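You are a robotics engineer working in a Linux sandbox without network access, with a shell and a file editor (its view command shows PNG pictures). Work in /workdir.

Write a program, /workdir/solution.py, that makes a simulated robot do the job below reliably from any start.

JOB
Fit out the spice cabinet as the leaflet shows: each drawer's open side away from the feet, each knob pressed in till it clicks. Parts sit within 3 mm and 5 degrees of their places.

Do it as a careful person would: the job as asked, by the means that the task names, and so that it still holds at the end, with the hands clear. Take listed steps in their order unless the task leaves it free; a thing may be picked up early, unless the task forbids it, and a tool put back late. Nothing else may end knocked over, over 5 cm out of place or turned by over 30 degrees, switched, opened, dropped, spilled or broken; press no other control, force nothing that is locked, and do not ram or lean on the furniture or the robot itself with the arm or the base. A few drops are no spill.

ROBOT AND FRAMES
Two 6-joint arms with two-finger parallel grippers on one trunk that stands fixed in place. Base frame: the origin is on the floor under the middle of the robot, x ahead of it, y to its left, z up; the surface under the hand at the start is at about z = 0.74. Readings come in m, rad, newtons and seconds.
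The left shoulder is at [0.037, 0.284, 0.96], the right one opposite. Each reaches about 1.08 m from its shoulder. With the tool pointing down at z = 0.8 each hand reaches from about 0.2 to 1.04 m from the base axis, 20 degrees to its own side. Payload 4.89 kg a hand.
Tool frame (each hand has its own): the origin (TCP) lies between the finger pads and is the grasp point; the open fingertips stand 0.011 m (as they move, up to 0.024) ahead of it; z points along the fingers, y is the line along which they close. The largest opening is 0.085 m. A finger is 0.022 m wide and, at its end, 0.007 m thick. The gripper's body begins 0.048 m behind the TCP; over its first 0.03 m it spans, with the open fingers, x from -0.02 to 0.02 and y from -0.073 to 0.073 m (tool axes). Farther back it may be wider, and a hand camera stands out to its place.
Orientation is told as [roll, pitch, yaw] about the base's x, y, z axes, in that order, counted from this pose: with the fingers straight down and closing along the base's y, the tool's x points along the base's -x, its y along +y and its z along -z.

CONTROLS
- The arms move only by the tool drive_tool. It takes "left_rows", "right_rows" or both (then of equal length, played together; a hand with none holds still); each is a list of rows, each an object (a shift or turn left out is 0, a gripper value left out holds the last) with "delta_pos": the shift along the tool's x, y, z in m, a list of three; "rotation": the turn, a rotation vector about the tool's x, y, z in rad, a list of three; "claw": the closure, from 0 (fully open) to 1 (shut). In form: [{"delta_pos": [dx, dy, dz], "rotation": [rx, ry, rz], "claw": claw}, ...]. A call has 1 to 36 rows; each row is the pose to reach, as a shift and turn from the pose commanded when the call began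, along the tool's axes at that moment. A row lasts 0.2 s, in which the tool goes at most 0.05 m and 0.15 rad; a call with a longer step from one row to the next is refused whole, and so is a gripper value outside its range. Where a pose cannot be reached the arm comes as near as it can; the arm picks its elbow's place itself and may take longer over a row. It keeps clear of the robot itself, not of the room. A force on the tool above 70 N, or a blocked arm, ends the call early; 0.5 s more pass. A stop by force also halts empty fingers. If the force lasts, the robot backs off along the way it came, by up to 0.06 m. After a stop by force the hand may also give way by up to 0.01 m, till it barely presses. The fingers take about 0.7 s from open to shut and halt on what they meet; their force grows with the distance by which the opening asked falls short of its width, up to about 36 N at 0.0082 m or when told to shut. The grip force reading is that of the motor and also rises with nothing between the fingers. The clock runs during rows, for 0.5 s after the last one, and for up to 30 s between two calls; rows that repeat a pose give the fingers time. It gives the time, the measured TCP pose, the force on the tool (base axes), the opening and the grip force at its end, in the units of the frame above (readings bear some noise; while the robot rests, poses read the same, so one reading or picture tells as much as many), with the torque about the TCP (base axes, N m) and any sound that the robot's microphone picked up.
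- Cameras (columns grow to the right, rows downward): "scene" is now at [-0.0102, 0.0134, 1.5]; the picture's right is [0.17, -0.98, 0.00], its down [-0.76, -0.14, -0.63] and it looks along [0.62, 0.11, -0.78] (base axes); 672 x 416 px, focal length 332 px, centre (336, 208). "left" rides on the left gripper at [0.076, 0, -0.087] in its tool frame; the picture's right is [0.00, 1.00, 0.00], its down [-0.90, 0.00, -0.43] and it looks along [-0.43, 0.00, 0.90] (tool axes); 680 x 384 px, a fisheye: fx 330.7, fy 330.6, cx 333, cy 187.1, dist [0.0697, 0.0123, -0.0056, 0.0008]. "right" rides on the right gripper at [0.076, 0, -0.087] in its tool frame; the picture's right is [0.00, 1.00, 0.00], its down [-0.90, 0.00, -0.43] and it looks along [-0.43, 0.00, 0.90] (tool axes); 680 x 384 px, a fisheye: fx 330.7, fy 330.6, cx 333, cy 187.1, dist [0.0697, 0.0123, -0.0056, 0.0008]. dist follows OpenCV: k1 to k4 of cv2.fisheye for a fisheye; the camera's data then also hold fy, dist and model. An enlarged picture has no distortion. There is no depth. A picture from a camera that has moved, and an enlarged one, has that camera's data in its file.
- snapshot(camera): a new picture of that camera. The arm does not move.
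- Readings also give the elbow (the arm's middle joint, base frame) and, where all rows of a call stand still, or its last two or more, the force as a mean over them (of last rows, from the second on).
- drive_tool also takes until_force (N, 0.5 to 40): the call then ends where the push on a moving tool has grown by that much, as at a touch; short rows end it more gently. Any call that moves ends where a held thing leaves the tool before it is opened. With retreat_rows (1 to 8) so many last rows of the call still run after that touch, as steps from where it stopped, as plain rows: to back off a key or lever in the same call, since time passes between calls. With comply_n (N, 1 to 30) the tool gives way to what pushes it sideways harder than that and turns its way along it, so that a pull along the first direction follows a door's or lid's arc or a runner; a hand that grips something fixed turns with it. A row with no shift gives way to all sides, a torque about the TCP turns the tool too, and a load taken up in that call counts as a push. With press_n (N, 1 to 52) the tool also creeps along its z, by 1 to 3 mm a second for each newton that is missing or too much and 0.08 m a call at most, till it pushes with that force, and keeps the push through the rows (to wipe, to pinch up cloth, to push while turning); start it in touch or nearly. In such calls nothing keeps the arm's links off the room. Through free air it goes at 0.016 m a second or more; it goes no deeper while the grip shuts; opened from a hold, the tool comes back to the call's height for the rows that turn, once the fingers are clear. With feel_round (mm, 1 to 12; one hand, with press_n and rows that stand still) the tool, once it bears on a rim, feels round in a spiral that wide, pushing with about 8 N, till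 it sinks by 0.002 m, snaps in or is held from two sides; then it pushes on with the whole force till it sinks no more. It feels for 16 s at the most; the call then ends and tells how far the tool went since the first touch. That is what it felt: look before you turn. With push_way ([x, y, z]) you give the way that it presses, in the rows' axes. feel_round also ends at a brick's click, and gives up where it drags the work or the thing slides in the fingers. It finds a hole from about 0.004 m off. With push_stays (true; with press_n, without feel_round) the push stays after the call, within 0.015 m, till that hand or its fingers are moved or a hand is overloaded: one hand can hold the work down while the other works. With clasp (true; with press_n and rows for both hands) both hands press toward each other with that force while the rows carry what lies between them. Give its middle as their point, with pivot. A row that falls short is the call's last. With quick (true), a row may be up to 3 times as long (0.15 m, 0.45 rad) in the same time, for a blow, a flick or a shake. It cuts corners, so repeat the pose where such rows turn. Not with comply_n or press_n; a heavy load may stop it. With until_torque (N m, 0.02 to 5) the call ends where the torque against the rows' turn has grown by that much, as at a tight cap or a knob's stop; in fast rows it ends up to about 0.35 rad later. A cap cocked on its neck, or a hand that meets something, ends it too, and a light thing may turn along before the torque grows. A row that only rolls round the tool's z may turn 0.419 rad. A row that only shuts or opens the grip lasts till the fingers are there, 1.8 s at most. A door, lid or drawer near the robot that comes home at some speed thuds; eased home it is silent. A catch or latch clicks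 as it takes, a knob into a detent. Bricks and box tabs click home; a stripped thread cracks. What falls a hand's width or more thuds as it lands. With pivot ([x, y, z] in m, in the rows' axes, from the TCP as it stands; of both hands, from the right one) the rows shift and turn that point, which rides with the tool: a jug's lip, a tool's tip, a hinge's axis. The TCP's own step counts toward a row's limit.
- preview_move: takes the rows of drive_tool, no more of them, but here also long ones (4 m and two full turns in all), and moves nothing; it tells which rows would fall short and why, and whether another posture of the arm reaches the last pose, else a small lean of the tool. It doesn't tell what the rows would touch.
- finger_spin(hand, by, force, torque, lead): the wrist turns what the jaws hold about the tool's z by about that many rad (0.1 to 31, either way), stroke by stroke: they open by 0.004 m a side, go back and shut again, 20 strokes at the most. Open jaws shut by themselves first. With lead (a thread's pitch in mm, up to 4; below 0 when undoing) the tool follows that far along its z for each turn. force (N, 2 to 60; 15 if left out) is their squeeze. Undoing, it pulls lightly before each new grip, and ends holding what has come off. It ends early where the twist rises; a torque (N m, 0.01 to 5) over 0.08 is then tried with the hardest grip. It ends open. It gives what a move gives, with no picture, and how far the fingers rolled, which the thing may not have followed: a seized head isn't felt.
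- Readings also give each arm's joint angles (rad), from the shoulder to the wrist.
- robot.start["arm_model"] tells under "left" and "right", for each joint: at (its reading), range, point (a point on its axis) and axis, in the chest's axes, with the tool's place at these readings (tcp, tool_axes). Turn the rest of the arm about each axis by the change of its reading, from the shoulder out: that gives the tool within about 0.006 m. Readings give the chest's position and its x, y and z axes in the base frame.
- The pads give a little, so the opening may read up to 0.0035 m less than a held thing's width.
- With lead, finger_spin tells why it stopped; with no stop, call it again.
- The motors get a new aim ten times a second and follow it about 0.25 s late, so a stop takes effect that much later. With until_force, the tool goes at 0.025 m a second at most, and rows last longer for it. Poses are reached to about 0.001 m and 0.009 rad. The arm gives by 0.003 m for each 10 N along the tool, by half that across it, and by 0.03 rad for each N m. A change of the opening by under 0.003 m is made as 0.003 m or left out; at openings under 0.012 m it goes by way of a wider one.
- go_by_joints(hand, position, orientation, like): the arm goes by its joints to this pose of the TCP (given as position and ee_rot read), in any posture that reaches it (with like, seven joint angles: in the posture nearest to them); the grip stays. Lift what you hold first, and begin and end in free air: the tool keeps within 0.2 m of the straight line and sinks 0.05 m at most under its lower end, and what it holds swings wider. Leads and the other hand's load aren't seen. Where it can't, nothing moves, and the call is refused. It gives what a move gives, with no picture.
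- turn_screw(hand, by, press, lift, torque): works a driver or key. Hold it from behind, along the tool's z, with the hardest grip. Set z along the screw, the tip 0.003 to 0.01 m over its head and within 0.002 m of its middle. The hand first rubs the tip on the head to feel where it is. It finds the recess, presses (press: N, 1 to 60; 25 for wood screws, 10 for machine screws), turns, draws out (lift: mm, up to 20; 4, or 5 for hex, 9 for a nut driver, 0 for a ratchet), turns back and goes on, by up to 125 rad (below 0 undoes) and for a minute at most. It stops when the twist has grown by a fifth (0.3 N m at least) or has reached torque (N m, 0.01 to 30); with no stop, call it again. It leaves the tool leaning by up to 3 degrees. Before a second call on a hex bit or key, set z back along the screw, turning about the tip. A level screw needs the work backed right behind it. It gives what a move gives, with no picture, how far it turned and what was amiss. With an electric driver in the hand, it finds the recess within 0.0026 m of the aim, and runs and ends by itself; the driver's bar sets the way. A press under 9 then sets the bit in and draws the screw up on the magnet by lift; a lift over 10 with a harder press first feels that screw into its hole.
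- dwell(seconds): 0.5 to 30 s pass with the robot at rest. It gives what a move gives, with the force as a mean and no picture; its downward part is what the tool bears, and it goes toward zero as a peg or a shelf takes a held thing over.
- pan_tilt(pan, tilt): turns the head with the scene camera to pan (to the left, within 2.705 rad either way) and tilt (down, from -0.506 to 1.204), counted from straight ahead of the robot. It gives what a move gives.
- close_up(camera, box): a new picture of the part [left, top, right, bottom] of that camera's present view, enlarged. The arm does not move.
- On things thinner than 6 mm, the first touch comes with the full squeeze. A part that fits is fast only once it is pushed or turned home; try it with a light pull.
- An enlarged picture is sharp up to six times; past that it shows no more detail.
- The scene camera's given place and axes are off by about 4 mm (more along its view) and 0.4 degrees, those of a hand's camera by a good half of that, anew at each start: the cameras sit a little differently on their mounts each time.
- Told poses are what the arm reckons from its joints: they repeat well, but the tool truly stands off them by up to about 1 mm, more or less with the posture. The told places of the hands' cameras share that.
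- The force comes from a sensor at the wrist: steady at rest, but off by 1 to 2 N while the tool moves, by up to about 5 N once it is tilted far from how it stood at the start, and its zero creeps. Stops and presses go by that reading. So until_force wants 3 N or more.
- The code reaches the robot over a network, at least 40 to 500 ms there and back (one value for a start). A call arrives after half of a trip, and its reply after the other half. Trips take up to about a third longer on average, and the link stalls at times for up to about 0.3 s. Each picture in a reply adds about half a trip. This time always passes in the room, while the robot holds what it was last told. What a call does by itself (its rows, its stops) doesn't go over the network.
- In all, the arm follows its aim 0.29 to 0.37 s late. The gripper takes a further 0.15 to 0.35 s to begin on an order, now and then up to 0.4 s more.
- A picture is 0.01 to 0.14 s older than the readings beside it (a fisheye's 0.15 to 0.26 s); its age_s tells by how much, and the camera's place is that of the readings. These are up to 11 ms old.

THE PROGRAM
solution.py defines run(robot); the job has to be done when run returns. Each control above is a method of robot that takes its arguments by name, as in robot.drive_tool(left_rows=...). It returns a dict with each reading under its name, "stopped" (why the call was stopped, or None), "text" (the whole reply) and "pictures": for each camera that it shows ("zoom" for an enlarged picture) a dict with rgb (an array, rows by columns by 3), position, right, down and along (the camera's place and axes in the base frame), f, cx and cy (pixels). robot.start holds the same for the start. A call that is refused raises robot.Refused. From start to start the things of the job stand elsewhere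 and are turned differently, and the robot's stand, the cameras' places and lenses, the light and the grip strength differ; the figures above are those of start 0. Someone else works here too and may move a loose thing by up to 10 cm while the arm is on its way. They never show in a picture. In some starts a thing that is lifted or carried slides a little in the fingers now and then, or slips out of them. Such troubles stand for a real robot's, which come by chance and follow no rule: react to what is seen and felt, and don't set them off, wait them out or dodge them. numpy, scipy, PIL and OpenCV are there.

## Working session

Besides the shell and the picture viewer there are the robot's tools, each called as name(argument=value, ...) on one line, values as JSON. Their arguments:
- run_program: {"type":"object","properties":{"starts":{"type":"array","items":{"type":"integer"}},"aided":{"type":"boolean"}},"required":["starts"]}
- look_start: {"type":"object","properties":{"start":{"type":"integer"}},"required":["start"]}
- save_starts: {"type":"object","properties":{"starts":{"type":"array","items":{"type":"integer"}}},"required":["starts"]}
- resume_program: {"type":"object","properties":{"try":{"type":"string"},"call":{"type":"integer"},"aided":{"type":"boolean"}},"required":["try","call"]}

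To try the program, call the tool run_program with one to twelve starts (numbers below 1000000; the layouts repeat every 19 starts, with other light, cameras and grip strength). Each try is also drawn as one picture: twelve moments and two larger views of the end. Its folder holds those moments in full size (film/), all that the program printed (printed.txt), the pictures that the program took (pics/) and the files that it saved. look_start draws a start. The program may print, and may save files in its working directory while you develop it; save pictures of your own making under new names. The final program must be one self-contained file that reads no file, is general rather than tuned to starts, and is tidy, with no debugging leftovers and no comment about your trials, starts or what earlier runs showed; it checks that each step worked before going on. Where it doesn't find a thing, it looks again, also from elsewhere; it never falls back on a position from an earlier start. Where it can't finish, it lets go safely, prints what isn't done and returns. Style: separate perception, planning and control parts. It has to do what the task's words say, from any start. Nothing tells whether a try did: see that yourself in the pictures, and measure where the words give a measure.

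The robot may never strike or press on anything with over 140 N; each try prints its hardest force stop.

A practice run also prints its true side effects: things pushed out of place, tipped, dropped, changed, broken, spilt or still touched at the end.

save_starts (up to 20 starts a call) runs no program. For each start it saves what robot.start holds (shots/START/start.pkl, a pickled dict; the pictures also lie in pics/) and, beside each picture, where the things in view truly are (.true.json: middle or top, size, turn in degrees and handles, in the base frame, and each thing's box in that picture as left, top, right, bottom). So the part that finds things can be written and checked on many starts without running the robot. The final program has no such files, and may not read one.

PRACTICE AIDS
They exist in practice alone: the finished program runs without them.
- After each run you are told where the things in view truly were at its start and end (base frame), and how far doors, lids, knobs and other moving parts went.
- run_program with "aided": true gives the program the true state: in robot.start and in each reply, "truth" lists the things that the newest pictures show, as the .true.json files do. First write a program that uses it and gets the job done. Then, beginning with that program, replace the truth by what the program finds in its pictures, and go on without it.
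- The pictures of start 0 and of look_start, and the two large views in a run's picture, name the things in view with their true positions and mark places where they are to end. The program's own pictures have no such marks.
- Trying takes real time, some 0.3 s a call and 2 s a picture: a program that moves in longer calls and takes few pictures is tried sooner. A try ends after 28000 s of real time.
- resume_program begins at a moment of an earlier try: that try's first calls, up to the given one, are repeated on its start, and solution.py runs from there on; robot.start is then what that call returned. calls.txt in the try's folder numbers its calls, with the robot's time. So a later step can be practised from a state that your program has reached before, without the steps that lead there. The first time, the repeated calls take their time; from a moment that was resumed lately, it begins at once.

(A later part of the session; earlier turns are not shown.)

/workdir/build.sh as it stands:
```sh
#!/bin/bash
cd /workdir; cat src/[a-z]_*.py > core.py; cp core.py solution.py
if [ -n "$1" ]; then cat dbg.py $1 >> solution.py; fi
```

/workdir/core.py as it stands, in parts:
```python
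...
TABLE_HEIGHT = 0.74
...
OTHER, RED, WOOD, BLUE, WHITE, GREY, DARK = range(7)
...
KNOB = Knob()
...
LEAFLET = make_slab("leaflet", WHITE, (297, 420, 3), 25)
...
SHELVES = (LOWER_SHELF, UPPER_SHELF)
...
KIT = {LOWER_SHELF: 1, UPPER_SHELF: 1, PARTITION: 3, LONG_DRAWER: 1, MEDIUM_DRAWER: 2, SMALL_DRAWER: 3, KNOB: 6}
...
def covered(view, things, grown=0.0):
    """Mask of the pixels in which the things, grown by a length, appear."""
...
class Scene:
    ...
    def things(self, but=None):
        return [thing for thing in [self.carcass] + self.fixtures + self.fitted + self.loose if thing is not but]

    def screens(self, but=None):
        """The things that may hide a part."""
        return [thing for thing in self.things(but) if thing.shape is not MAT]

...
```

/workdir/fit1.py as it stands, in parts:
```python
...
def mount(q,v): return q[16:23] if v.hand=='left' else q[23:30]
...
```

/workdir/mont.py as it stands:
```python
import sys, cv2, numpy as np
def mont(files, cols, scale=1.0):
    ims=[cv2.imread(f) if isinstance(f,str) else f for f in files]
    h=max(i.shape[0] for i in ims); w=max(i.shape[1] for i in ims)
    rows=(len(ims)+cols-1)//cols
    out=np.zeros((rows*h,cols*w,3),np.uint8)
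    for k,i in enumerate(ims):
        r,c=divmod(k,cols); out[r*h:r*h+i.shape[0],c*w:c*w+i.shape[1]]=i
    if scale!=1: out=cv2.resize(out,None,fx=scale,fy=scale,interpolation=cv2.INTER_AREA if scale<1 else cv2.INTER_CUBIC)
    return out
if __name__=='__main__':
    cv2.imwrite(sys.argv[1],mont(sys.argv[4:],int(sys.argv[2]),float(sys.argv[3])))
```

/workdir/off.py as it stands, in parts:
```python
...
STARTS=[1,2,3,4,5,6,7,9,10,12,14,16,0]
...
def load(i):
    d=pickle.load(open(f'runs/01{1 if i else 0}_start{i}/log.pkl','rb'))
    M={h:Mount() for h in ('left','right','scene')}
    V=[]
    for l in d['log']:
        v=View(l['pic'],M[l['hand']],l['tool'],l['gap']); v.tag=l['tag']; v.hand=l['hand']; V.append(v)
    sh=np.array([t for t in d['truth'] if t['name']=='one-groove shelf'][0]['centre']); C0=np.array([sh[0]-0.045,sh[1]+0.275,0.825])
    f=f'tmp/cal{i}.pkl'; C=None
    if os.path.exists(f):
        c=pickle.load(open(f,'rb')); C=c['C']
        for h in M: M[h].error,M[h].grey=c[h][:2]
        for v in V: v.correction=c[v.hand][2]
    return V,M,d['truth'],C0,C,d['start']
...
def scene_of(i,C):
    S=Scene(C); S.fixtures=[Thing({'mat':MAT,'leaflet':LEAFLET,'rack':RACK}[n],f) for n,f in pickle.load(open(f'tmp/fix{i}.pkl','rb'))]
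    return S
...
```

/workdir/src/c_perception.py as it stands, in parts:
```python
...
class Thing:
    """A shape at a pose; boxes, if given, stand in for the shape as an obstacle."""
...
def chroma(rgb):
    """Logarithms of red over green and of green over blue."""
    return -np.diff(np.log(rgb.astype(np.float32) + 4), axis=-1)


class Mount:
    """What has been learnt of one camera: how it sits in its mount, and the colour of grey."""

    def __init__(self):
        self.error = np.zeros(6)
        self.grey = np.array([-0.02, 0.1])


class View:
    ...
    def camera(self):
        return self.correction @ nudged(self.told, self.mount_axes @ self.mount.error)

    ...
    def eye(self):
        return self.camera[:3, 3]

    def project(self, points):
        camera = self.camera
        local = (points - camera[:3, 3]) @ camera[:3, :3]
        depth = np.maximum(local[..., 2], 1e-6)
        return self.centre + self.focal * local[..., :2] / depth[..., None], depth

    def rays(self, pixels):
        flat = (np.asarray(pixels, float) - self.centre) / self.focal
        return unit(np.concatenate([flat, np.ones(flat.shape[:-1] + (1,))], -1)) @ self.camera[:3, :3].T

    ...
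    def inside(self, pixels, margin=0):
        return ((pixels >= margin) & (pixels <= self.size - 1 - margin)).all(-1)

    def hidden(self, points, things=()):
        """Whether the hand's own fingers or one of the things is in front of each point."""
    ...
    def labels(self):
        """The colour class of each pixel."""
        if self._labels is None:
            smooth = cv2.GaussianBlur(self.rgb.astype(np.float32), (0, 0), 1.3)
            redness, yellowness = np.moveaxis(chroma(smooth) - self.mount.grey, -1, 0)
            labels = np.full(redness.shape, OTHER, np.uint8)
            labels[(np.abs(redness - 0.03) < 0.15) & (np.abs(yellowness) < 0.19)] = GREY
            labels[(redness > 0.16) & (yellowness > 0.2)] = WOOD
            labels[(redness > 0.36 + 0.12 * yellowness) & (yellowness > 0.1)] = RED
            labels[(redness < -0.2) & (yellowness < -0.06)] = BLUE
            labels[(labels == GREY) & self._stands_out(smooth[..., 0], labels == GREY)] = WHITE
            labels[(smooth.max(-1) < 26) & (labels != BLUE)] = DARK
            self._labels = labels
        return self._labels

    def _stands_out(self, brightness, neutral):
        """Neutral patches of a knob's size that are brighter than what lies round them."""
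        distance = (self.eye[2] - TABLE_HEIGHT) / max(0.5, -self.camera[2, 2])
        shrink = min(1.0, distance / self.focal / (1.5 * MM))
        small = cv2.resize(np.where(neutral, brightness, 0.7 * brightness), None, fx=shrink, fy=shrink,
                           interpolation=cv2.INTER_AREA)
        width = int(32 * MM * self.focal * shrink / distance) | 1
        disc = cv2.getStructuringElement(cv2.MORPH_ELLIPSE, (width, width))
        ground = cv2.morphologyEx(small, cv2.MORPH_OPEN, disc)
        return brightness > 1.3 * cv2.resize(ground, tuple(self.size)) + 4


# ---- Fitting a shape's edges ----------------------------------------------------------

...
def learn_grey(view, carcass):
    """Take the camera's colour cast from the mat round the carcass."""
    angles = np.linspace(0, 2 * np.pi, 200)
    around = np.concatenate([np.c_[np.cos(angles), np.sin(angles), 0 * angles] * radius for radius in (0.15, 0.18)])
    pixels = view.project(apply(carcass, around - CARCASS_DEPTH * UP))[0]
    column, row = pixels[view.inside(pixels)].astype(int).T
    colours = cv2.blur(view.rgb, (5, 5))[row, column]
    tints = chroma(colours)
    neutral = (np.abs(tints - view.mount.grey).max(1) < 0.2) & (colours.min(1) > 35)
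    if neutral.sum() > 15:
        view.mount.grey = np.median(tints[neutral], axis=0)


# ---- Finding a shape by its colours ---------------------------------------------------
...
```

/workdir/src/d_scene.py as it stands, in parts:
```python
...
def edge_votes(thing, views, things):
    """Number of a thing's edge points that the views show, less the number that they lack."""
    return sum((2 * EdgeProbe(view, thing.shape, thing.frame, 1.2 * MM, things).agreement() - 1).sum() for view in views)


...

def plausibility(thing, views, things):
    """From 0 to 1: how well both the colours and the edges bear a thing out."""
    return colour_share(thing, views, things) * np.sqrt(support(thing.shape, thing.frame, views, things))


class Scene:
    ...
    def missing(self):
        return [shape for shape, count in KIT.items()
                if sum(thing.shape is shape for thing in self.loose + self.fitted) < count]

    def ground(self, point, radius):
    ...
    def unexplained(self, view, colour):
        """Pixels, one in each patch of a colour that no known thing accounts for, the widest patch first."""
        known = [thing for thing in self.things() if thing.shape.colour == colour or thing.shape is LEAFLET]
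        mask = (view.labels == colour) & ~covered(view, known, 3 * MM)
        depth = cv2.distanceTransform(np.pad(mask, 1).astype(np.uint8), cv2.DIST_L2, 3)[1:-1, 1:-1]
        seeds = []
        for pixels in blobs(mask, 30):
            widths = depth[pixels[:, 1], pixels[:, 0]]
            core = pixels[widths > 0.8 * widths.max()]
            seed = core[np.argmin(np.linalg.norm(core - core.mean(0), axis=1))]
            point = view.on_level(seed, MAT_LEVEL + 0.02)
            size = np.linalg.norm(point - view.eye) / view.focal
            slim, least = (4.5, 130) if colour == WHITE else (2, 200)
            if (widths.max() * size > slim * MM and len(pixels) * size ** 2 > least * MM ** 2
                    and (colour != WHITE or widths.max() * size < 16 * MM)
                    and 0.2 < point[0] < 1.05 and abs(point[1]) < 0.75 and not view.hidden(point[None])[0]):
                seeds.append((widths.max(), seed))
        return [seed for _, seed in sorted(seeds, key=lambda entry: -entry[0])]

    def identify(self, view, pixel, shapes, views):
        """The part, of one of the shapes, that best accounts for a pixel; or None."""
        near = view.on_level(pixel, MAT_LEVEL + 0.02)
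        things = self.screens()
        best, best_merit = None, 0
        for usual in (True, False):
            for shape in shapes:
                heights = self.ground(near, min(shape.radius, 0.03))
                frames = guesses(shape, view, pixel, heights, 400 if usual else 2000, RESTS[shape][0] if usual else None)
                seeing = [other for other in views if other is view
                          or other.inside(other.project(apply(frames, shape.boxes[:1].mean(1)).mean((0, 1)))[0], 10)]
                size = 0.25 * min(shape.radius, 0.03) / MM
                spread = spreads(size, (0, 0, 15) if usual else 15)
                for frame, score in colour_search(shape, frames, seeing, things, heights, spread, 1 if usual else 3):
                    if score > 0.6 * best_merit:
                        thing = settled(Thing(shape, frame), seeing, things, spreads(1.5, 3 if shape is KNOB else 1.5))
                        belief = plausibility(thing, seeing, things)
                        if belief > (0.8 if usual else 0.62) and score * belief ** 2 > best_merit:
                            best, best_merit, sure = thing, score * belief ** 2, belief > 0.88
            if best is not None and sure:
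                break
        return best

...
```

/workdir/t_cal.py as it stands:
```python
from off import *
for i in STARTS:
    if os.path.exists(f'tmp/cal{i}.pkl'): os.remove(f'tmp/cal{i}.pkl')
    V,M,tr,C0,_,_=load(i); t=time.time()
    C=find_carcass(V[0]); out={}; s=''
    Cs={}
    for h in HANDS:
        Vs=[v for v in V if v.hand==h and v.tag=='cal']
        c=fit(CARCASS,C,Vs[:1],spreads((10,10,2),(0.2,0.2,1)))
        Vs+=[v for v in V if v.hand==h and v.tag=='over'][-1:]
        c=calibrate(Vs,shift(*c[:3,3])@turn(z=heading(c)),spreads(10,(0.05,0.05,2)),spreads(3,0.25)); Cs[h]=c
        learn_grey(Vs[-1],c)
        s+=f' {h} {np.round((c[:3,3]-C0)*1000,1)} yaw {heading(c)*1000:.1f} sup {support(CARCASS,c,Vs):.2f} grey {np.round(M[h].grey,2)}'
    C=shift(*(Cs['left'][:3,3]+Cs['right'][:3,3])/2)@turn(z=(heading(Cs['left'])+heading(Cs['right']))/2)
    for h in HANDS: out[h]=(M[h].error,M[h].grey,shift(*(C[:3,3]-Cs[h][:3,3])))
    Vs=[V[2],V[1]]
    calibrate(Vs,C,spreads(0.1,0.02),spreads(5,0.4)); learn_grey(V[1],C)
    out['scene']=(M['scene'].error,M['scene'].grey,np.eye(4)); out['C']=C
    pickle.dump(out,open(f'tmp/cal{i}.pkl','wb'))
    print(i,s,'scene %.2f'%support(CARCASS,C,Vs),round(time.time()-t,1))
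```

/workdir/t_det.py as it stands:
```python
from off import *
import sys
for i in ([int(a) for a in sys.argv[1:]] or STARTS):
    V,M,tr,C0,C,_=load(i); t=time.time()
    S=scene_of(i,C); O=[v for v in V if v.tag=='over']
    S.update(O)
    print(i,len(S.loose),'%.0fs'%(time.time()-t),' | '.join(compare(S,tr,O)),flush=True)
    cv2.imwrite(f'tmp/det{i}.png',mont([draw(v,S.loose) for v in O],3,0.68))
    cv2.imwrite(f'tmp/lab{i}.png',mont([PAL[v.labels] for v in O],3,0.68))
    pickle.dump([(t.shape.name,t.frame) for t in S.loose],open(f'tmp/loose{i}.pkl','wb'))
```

View /workdir/tmp/m.png

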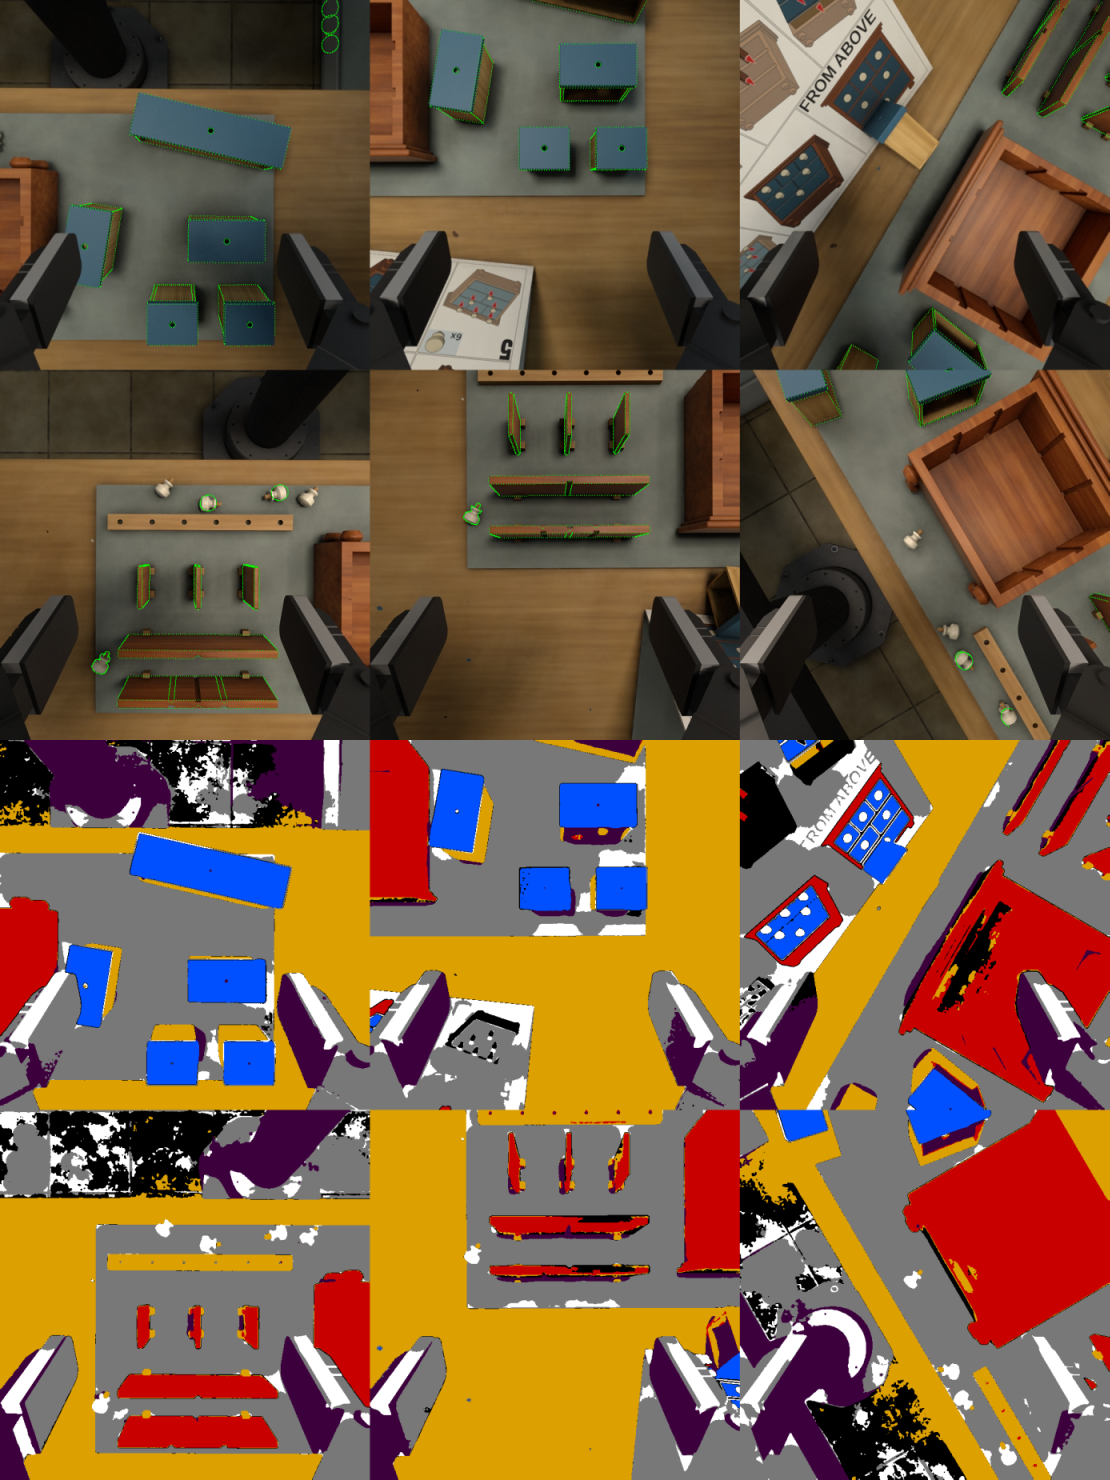

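```bash
cd /workdir && cat > t_col.py <<'EOF'
from off import *
rows=[]; R=[];Wd=[];Kc=[];Mc=[]
for i in STARTS:
    V,M,tr,C0,C,_=load(i); S=scene_of(i,C); O=[v for v in V if v.tag in('over','cal')]
    mat=S.fixtures[0]
    lev={}; 
    for v in O:
        sm=cv2.GaussianBlur(v.rgb.astype('f4'),(0,0),1.3); b=sm[...,[0,2]].min(-1); ch=chroma(sm)-v.mount.grey
        m=covered(v,[mat])&((v.labels==GREY)|(v.labels==WHITE))&~covered(v,S.screens())
        g=np.stack(np.meshgrid(np.arange(680),np.arange(680)),-1)[::4,::4]; hid=cv2.resize(v.hidden(v.eye+v.rays(g)).astype('u1'),(680,680))>0
        m&=~hid
        if m.sum()<5000: continue
        med=np.median(b[m]); ks=[]
        for x in tr:
            if 'knob' in x['name']:
                c=np.array(x['centre']); px,d=v.project(c)
                if v.inside(px,25) and not v.hidden(c[None]+[0,0,.005],S.screens())[0] and v.tag=='over':
                    r=int(v.focal*0.013/d); x0,y0=px.astype(int); sl=(slice(y0-r,y0+r),slice(x0-r,x0+r)); p=b[sl]
                    ks.append(np.percentile(p,[60,85])/med); Kc.append(np.median(ch[sl][p>np.percentile(p,65)],0))
        rows.append((i,v.hand,v.tag,med,np.percentile(b[m],[10,90,97])/med,np.min(ks,0) if ks else None))
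        Mc.append(np.percentile(ch[m],[3,97],axis=0).T.ravel())
        k=cv2.erode(covered(v,[S.carcass]).astype('u1'),np.ones((25,25)))>0; k&=~hid&(sm.max(-1)>26)
        R.append(ch[k][::37])
        t=(v.labels==WOOD)&~covered(v,S.things(),0.02)&~hid&(sm.max(-1)>50); Wd.append(ch[t][::37])
for i in STARTS:
    rr=[r for r in rows if r[0]==i]
    print(i,'med',[int(r[3]) for r in rr],'p90 %.2f'%max(r[4][1] for r in rr),'knob',np.round(np.min([r[5] for r in rr if r[5] is not None],0),2))
print('knob chroma',np.percentile(Kc,[3,50,97],axis=0).round(2).T,'mat',np.median(Mc,0).round(2))
img=np.zeros((400,500,3),'f4')
for D,c in ((np.concatenate(R),2),(np.concatenate(Wd),1)):
    H=np.histogram2d(D[:,1],D[:,0],bins=(100,125),range=((-.1,.9),(-.1,1.15)))[0]; img[...,c]=cv2.resize(np.log1p(H)/np.log1p(H.max()),(500,400),interpolation=0)*255
img=img.astype('u1'); img[40::40,::3]=200; img[::3,40::40]=200
cv2.imwrite('tmp/m.png',img[::-1])
EOF
python3 t_col.py
```

```text
1 med [88, 88, 87, 86, 86, 91, 78, 87, 79, 93, 66, 76, 100, 97] p90 1.41 knob [1.21 1.6 ]
2 med [84, 91, 92, 81, 74, 89, 77, 88, 80, 79, 69, 80, 98, 92] p90 1.34 knob [0.94 1.35]
3 med [88, 80, 69, 74, 71, 78, 66, 73, 78, 83, 72, 68, 89, 81] p90 1.42 knob [0.83 1.34]
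4 med [102, 94, 90, 87, 83, 93, 77, 86, 93, 98, 91, 84, 97, 109] p90 1.44 knob [0.96 1.36]
5 med [92, 81, 85, 82, 82, 94, 79, 81, 84, 80, 74, 82, 84, 81] p90 1.30 knob [0.94 1.45]
6 med [66, 72, 60, 66, 57, 71, 50, 64, 61, 59, 52, 52, 68, 65] p90 1.45 knob [0.89 1.56]
7 med [84, 76, 63, 67, 69, 75, 54, 87, 78, 82, 76, 78, 93, 94] p90 1.37 knob [0.9  1.45]
9 med [77, 73, 71, 78, 75, 72, 58, 80, 76, 83, 73, 81, 87, 86] p90 1.39 knob [0.98 1.44]
10 med [156, 138, 133, 126, 111, 142, 118, 83, 76, 73, 92, 85, 99, 83] p90 1.31 knob [0.93 1.32]
12 med [77, 81, 73, 79, 75, 78, 62, 70, 79, 76, 63, 69, 87, 89] p90 1.60 knob [0.81 1.15]
14 med [74, 72, 76, 83, 66, 78, 59, 54, 56, 56, 52, 62, 62, 63] p90 1.42 knob [0.95 1.5 ]
16 med [48, 47, 45, 42, 46, 43, 40, 66, 60, 62, 62, 61, 73, 77] p90 1.33 knob [0.77 1.32]
0 med [88, 85, 67, 80, 78, 81, 81, 65, 70, 69, 72, 64, 76, 68] p90 1.45 knob [0.43 0.63]
knob chroma [[0.05 0.08 0.1 ]
 [0.01 0.05 0.06]] mat [-0.03  0.08 -0.02  0.06]
```

View /workdir/tmp/m.png

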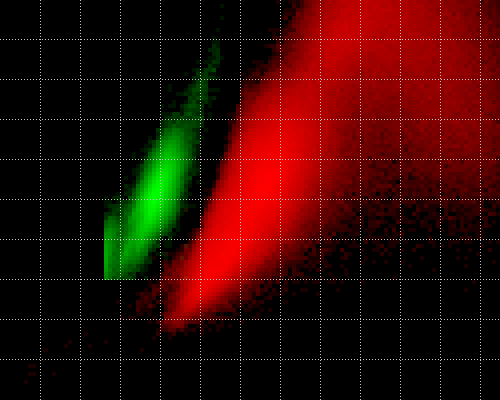

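```bash
cd /workdir && python3 - <<'EOF'
p='src/c_perception.py'; s=open(p).read()
a=s.index("            labels[(np.abs(redness - 0.03)"); b=s.index("# ---- Fitting a shape's edges")
s=s[:a]+'''            labels[(np.abs(redness - 0.03) < 0.15) & (np.abs(yellowness) < 0.19)] = GREY
            labels[(redness > 0.12) & (yellowness > 0.19)] = WOOD
            labels[(redness > 0.21 + 0.38 * yellowness) & (yellowness > 0.03)] = RED
            labels[(redness < -0.2) & (yellowness < -0.06)] = BLUE
            labels[(smooth.max(-1) < 26) & (labels != BLUE)] = DARK
            labels[(redness > 0.025) & self._stands_out(smooth[..., 0], labels == GREY)] = WHITE
            self._labels = labels
        return self._labels

    def _stands_out(self, brightness, neutral):
        """Neutral pixels that are well brighter than the neutral ones within some centimetres."""
        distance = (self.eye[2] - TABLE_HEIGHT) / max(0.5, -self.camera[2, 2])
        window = (int(0.07 * self.focal / distance) | 1,) * 2
        weights = np.where(neutral, 1, 0.15).astype(np.float32)
        values = np.where(neutral, np.maximum(brightness, 0.6 * self.mount.level), 0.8 * self.mount.level)
        return neutral & (brightness * cv2.blur(weights, window) > 1.25 * cv2.blur(values * weights, window))


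'''+s[b:]
s=s.replace('''    """What has been learnt of one camera: how it sits in its mount, and the colour of grey."""''','''    """What has been learnt of one camera: how it sits in its mount, and how the grey mat looks in it."""''')
s=s.replace('''        self.grey = np.array([-0.02, 0.1])
''','''        self.grey = np.array([-0.02, 0.1])
        self.level = 80.0
''')
s=s.replace('''        view.mount.grey = np.median(tints[neutral], axis=0)
''','''        view.mount.grey = np.median(tints[neutral], axis=0)
        view.mount.level = float(np.median(colours[neutral, 0]))
''')
open(p,'w').write(s)
p='src/d_scene.py'; s=open(p).read()
s=s.replace('''        known = [thing for thing in self.things() if thing.shape.colour == colour or thing.shape is LEAFLET]
''','''        known = [thing for thing in self.things() if thing.shape.colour == colour]
        known += [Thing(LEAFLET, thing.frame, thing.boxes + [[0.04, 0, 0], [0, 0, 0]])
                  for thing in self.fixtures if thing.shape is LEAFLET]
''')
s=s.replace('''def plausibility(''','''def best_match(thing, views, things):
    """The thing as the kind of shelf, and turned the way, that its grooves bear out."""
    if thing.shape not in SHELVES:
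        return thing
    return max((Thing(shape, thing.frame @ spin) for shape in SHELVES for spin in shape.spins),
               key=lambda match: edge_votes(match, views, things))


def plausibility(''')
s=s.replace('''                        belief = plausibility(thing, seeing, things)
                        if belief > (0.8 if usual else 0.62) and''','''                        thing = best_match(thing, seeing, things)
                        belief = plausibility(thing, seeing, things)
                        if belief > (0.78 if shape is KNOB else 0.68) and''')
s=s.replace('''        return [shape for shape, count in KIT.items()
                if sum(thing.shape is shape for thing in self.loose + self.fitted) < count]
''','''        known = [thing.shape for thing in self.loose + self.fitted]
        both_shelves = sum(shape in SHELVES for shape in known) >= len(SHELVES)
        return [shape for shape, count in KIT.items() if known.count(shape) < count
                and not (shape in SHELVES and both_shelves)]
''')
open(p,'w').write(s)
s=open('off.py').read().replace("M[h].error,M[h].grey=c[h][:2]","M[h].error,M[h].grey,_,M[h].level=c[h]"); open('off.py','w').write(s)
s=open('t_cal.py').read().replace("Cs[h][:3,3])))","Cs[h][:3,3])),M[h].level)").replace("np.eye(4));","np.eye(4),M['scene'].level);"); open('t_cal.py','w').write(s)
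EOF
./build.sh; export OMP_NUM_THREADS=1; python3 t_cal.py >/dev/null; (python3 t_det.py 1 2 3 7 9 10 0 > tmp/a.txt 2>&1 & python3 t_det.py 4 5 6 12 14 16 > tmp/b.txt 2>&1; wait); cat tmp/a.txt tmp/b.txt
```

```text
1 13 30s MISSING partition [ 0.495 -0.175  0.784] tilt 0 | small drawer->small drawer e[10.1 -3.4  2.5] tilt 4/14 dyaw 0 p0.76 | MISSING knob [0.384 0.156 0.76 ] tilt 93 | MISSING knob [ 0.372 -0.157  0.76 ] tilt 93 | MISSING knob [0.367 0.005 0.76 ] tilt 93 | knob->knob e[-0.3 -0.6 -7.7] tilt 93/93 dyaw 21 p0.81 | knob->knob e[-0.5 -0.3 -0.5] tilt 8/0 dyaw -7 p0.76 | extra partition [0.787 0.077 0.769] tilt 94 p0.75
2 12 24s MISSING partition [ 0.495 -0.275  0.784] tilt 0 | MISSING partition [ 0.495 -0.345  0.784] tilt 0 | long drawer->long drawer e[-1.9  1.3 -0.5] tilt 5/0 dyaw 0 p0.88 | knob->knob e[ 0.5  0.7 -2.8] tilt 91/93 dyaw -88 p0.80 | MISSING knob [0.397 0.02  0.76 ] tilt 93 | MISSING knob [ 0.371 -0.166  0.76 ] tilt 93 | MISSING knob [ 0.384 -0.255  0.76 ] tilt 93 | MISSING knob [ 0.372 -0.116  0.76 ] tilt 93 | extra partition [0.791 0.077 0.772] tilt 79 p0.72 | extra partition [ 0.773 -0.13   0.779] tilt 15 p0.89
3 11 49s three-groove shelf->one-groove shelf e[ 1.   1.1 -0.3] tilt 1/0 dyaw 0 p0.87 | MISSING partition [ 0.595 -0.225  0.784] tilt 0 | MISSING knob [ 0.654 -0.09   0.76 ] tilt 93 | MISSING knob [ 0.483 -0.086  0.76 ] tilt 93 | MISSING knob [ 0.539 -0.272  0.758] tilt 76 | MISSING knob [ 0.547 -0.092  0.758] tilt 76 | MISSING knob [ 0.476 -0.278  0.76 ] tilt 93 | extra partition [0.885 0.175 0.776] tilt 11 p0.79
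7 11 50s MISSING partition [ 0.595 -0.225  0.784] tilt 0 | MISSING knob [ 0.672 -0.1    0.76 ] tilt 93 | MISSING knob [ 0.492 -0.009  0.76 ] tilt 93 | MISSING knob [ 0.577 -0.196  0.76 ] tilt 93 | MISSING knob [ 0.479 -0.151  0.76 ] tilt 93 | MISSING knob [ 0.597 -0.105  0.76 ] tilt 93 | extra partition [0.892 0.093 0.767] tilt 89 p0.70
9 11 42s MISSING three-groove shelf [ 0.585 -0.125  0.784] tilt 0 | MISSING partition [ 0.445 -0.125  0.784] tilt 0 | MISSING small drawer [0.675 0.24  0.769] tilt 88 | long drawer->long drawer e[-2.2  1.   0.1] tilt 4/0 dyaw 0 p0.99 | MISSING knob [0.339 0.182 0.76 ] tilt 93 | MISSING knob [0.331 0.081 0.76 ] tilt 93 | MISSING knob [ 0.434 -0.089  0.76 ] tilt 93 | knob->knob e[-1.3 -0.8 -7.9] tilt 90/93 dyaw 90 p0.82 | MISSING knob [ 0.385 -0.048  0.76 ] tilt 93 | extra three-groove shelf [0.483 0.242 0.799] tilt 34 p0.75 | extra partition [0.743 0.2   0.772] tilt 80 p0.74
10 12 39s MISSING one-groove shelf [ 0.575 -0.325  0.784] tilt 0 | MISSING partition [ 0.495 -0.325  0.784] tilt 0 | medium drawer->medium drawer e[-3.1 -1.  -0.8] tilt 4/0 dyaw 0 p0.96 | MISSING knob [ 0.386 -0.154  0.76 ] tilt 93 | MISSING knob [ 0.468 -0.224  0.76 ] tilt 93 | MISSING knob [ 0.438 -0.337  0.76 ] tilt 93 | MISSING knob [ 0.364 -0.34   0.76 ] tilt 93 | knob->knob e[-1.2  0.5  5.6] tilt 11/0 dyaw 50 p0.73 | extra partition [ 0.786 -0.154  0.778] tilt 65 p0.52 | extra one-groove shelf [ 0.831 -0.2    0.775] tilt 0 p0.74
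0 11 35s MISSING partition [ 0.545 -0.155  0.784] tilt 0 | MISSING partition [ 0.545 -0.225  0.784] tilt 0 | MISSING partition [ 0.545 -0.295  0.784] tilt 0 | MISSING small drawer [0.773 0.214 0.764] tilt 87 | MISSING knob [ 0.421 -0.117  0.76 ] tilt 93 | MISSING knob [ 0.424 -0.004  0.76 ] tilt 93 | MISSING knob [ 0.49  -0.246  0.76 ] tilt 93 | MISSING knob [ 0.486 -0.111  0.76 ] tilt 93 | MISSING knob [ 0.545 -0.094  0.76 ] tilt 93 | extra partition [ 0.854 -0.004  0.775] tilt 1 p0.93 | extra partition [0.839 0.049 0.781] tilt 56 p0.71 | extra partition [ 0.866 -0.076  0.775] tilt 109 p0.98 | extra knob [ 0.768 -0.273  0.751] tilt 84 p0.61
4 11 45s MISSING knob [ 0.465 -0.019  0.76 ] tilt 93 | MISSING knob [ 0.606 -0.163  0.76 ] tilt 93 | MISSING knob [ 0.49  -0.174  0.761] tilt 102 | MISSING knob [ 0.555 -0.16   0.76 ] tilt 93 | MISSING knob [ 0.538 -0.332  0.76 ] tilt 93
5 11 56s MISSING partition [ 0.445 -0.275  0.784] tilt 0 | MISSING small drawer [0.667 0.07  0.778] tilt 0 | medium drawer->small drawer e[ -0.4 -15.1   0.4] tilt 1/0 dyaw -0 p0.83 | MISSING knob [ 0.336 -0.098  0.76 ] tilt 93 | MISSING knob [ 0.492 -0.158  0.76 ] tilt 93 | MISSING knob [ 0.442 -0.152  0.76 ] tilt 93 | MISSING knob [ 0.408 -0.237  0.76 ] tilt 93 | MISSING knob [ 0.389 -0.334  0.76 ] tilt 93 | extra medium drawer [0.375 0.312 0.787] tilt 1 p0.87 | extra partition [ 0.74  -0.104  0.78 ] tilt 163 p0.80
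6 13 43s MISSING partition [ 0.545 -0.275  0.784] tilt 0 | MISSING partition [ 0.545 -0.345  0.784] tilt 0 | small drawer->small drawer e[-0.4  4.2  2. ] tilt 7/0 dyaw -0 p0.85 | long drawer->long drawer e[-0.3  0.4  2.8] tilt 0/0 dyaw 0 p0.93 | MISSING knob [ 0.439 -0.169  0.76 ] tilt 93 | MISSING knob [ 0.489 -0.223  0.76 ] tilt 93 | MISSING knob [ 0.572 -0.143  0.76 ] tilt 93 | MISSING knob [ 0.726 -0.269  0.76 ] tilt 93 | extra partition [ 0.83  -0.023  0.775] tilt 0 p1.00 | extra partition [ 0.824 -0.089  0.777] tilt 169 p0.80 | extra knob [ 0.496 -0.386  0.761] tilt 92 p0.86
12 11 42s small drawer->small drawer e[ 6.7  1.  -3.2] tilt 2/13 dyaw -1 p0.72 | MISSING knob [0.48  0.076 0.76 ] tilt 93 | MISSING knob [ 0.644 -0.118  0.76 ] tilt 93 | MISSING knob [ 0.482 -0.221  0.76 ] tilt 93 | MISSING knob [ 0.47  -0.032  0.76 ] tilt 93 | MISSING knob [ 0.607 -0.188  0.76 ] tilt 93
14 12 42s MISSING three-groove shelf [ 0.635 -0.225  0.784] tilt 0 | MISSING partition [ 0.495 -0.225  0.784] tilt 0 | MISSING partition [ 0.495 -0.295  0.784] tilt 0 | long drawer->long drawer e[-2.2 -0.5 -0.8] tilt 4/0 dyaw -0 p0.98 | MISSING knob [ 0.365 -0.029  0.76 ] tilt 93 | MISSING knob [ 0.492 -0.12   0.76 ] tilt 93 | MISSING knob [ 0.377 -0.201  0.76 ] tilt 93 | MISSING knob [ 0.37  -0.081  0.76 ] tilt 93 | MISSING knob [ 0.468 -0.198  0.76 ] tilt 93 | extra one-groove shelf [0.531 0.13  0.778] tilt 67 p0.70 | extra partition [ 0.637 -0.187  0.788] tilt 71 p0.70 | extra partition [0.777 0.096 0.773] tilt 78 p0.73 | extra knob [ 0.328 -0.36   0.752] tilt 85 p0.83
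16 14 28s MISSING partition [ 0.495 -0.325  0.784] tilt 0 | small drawer->small drawer e[10.7 -0.5 -4.1] tilt 5/10 dyaw -1 p0.85 | MISSING knob [ 0.368 -0.272  0.76 ] tilt 93 | MISSING knob [ 0.367 -0.109  0.76 ] tilt 93 | MISSING knob [ 0.437 -0.302  0.76 ] tilt 93 | extra partition [ 0.767 -0.073  0.773] tilt 104 p0.77 | extra knob [ 0.359 -0.465  0.755] tilt 88 p0.80
```

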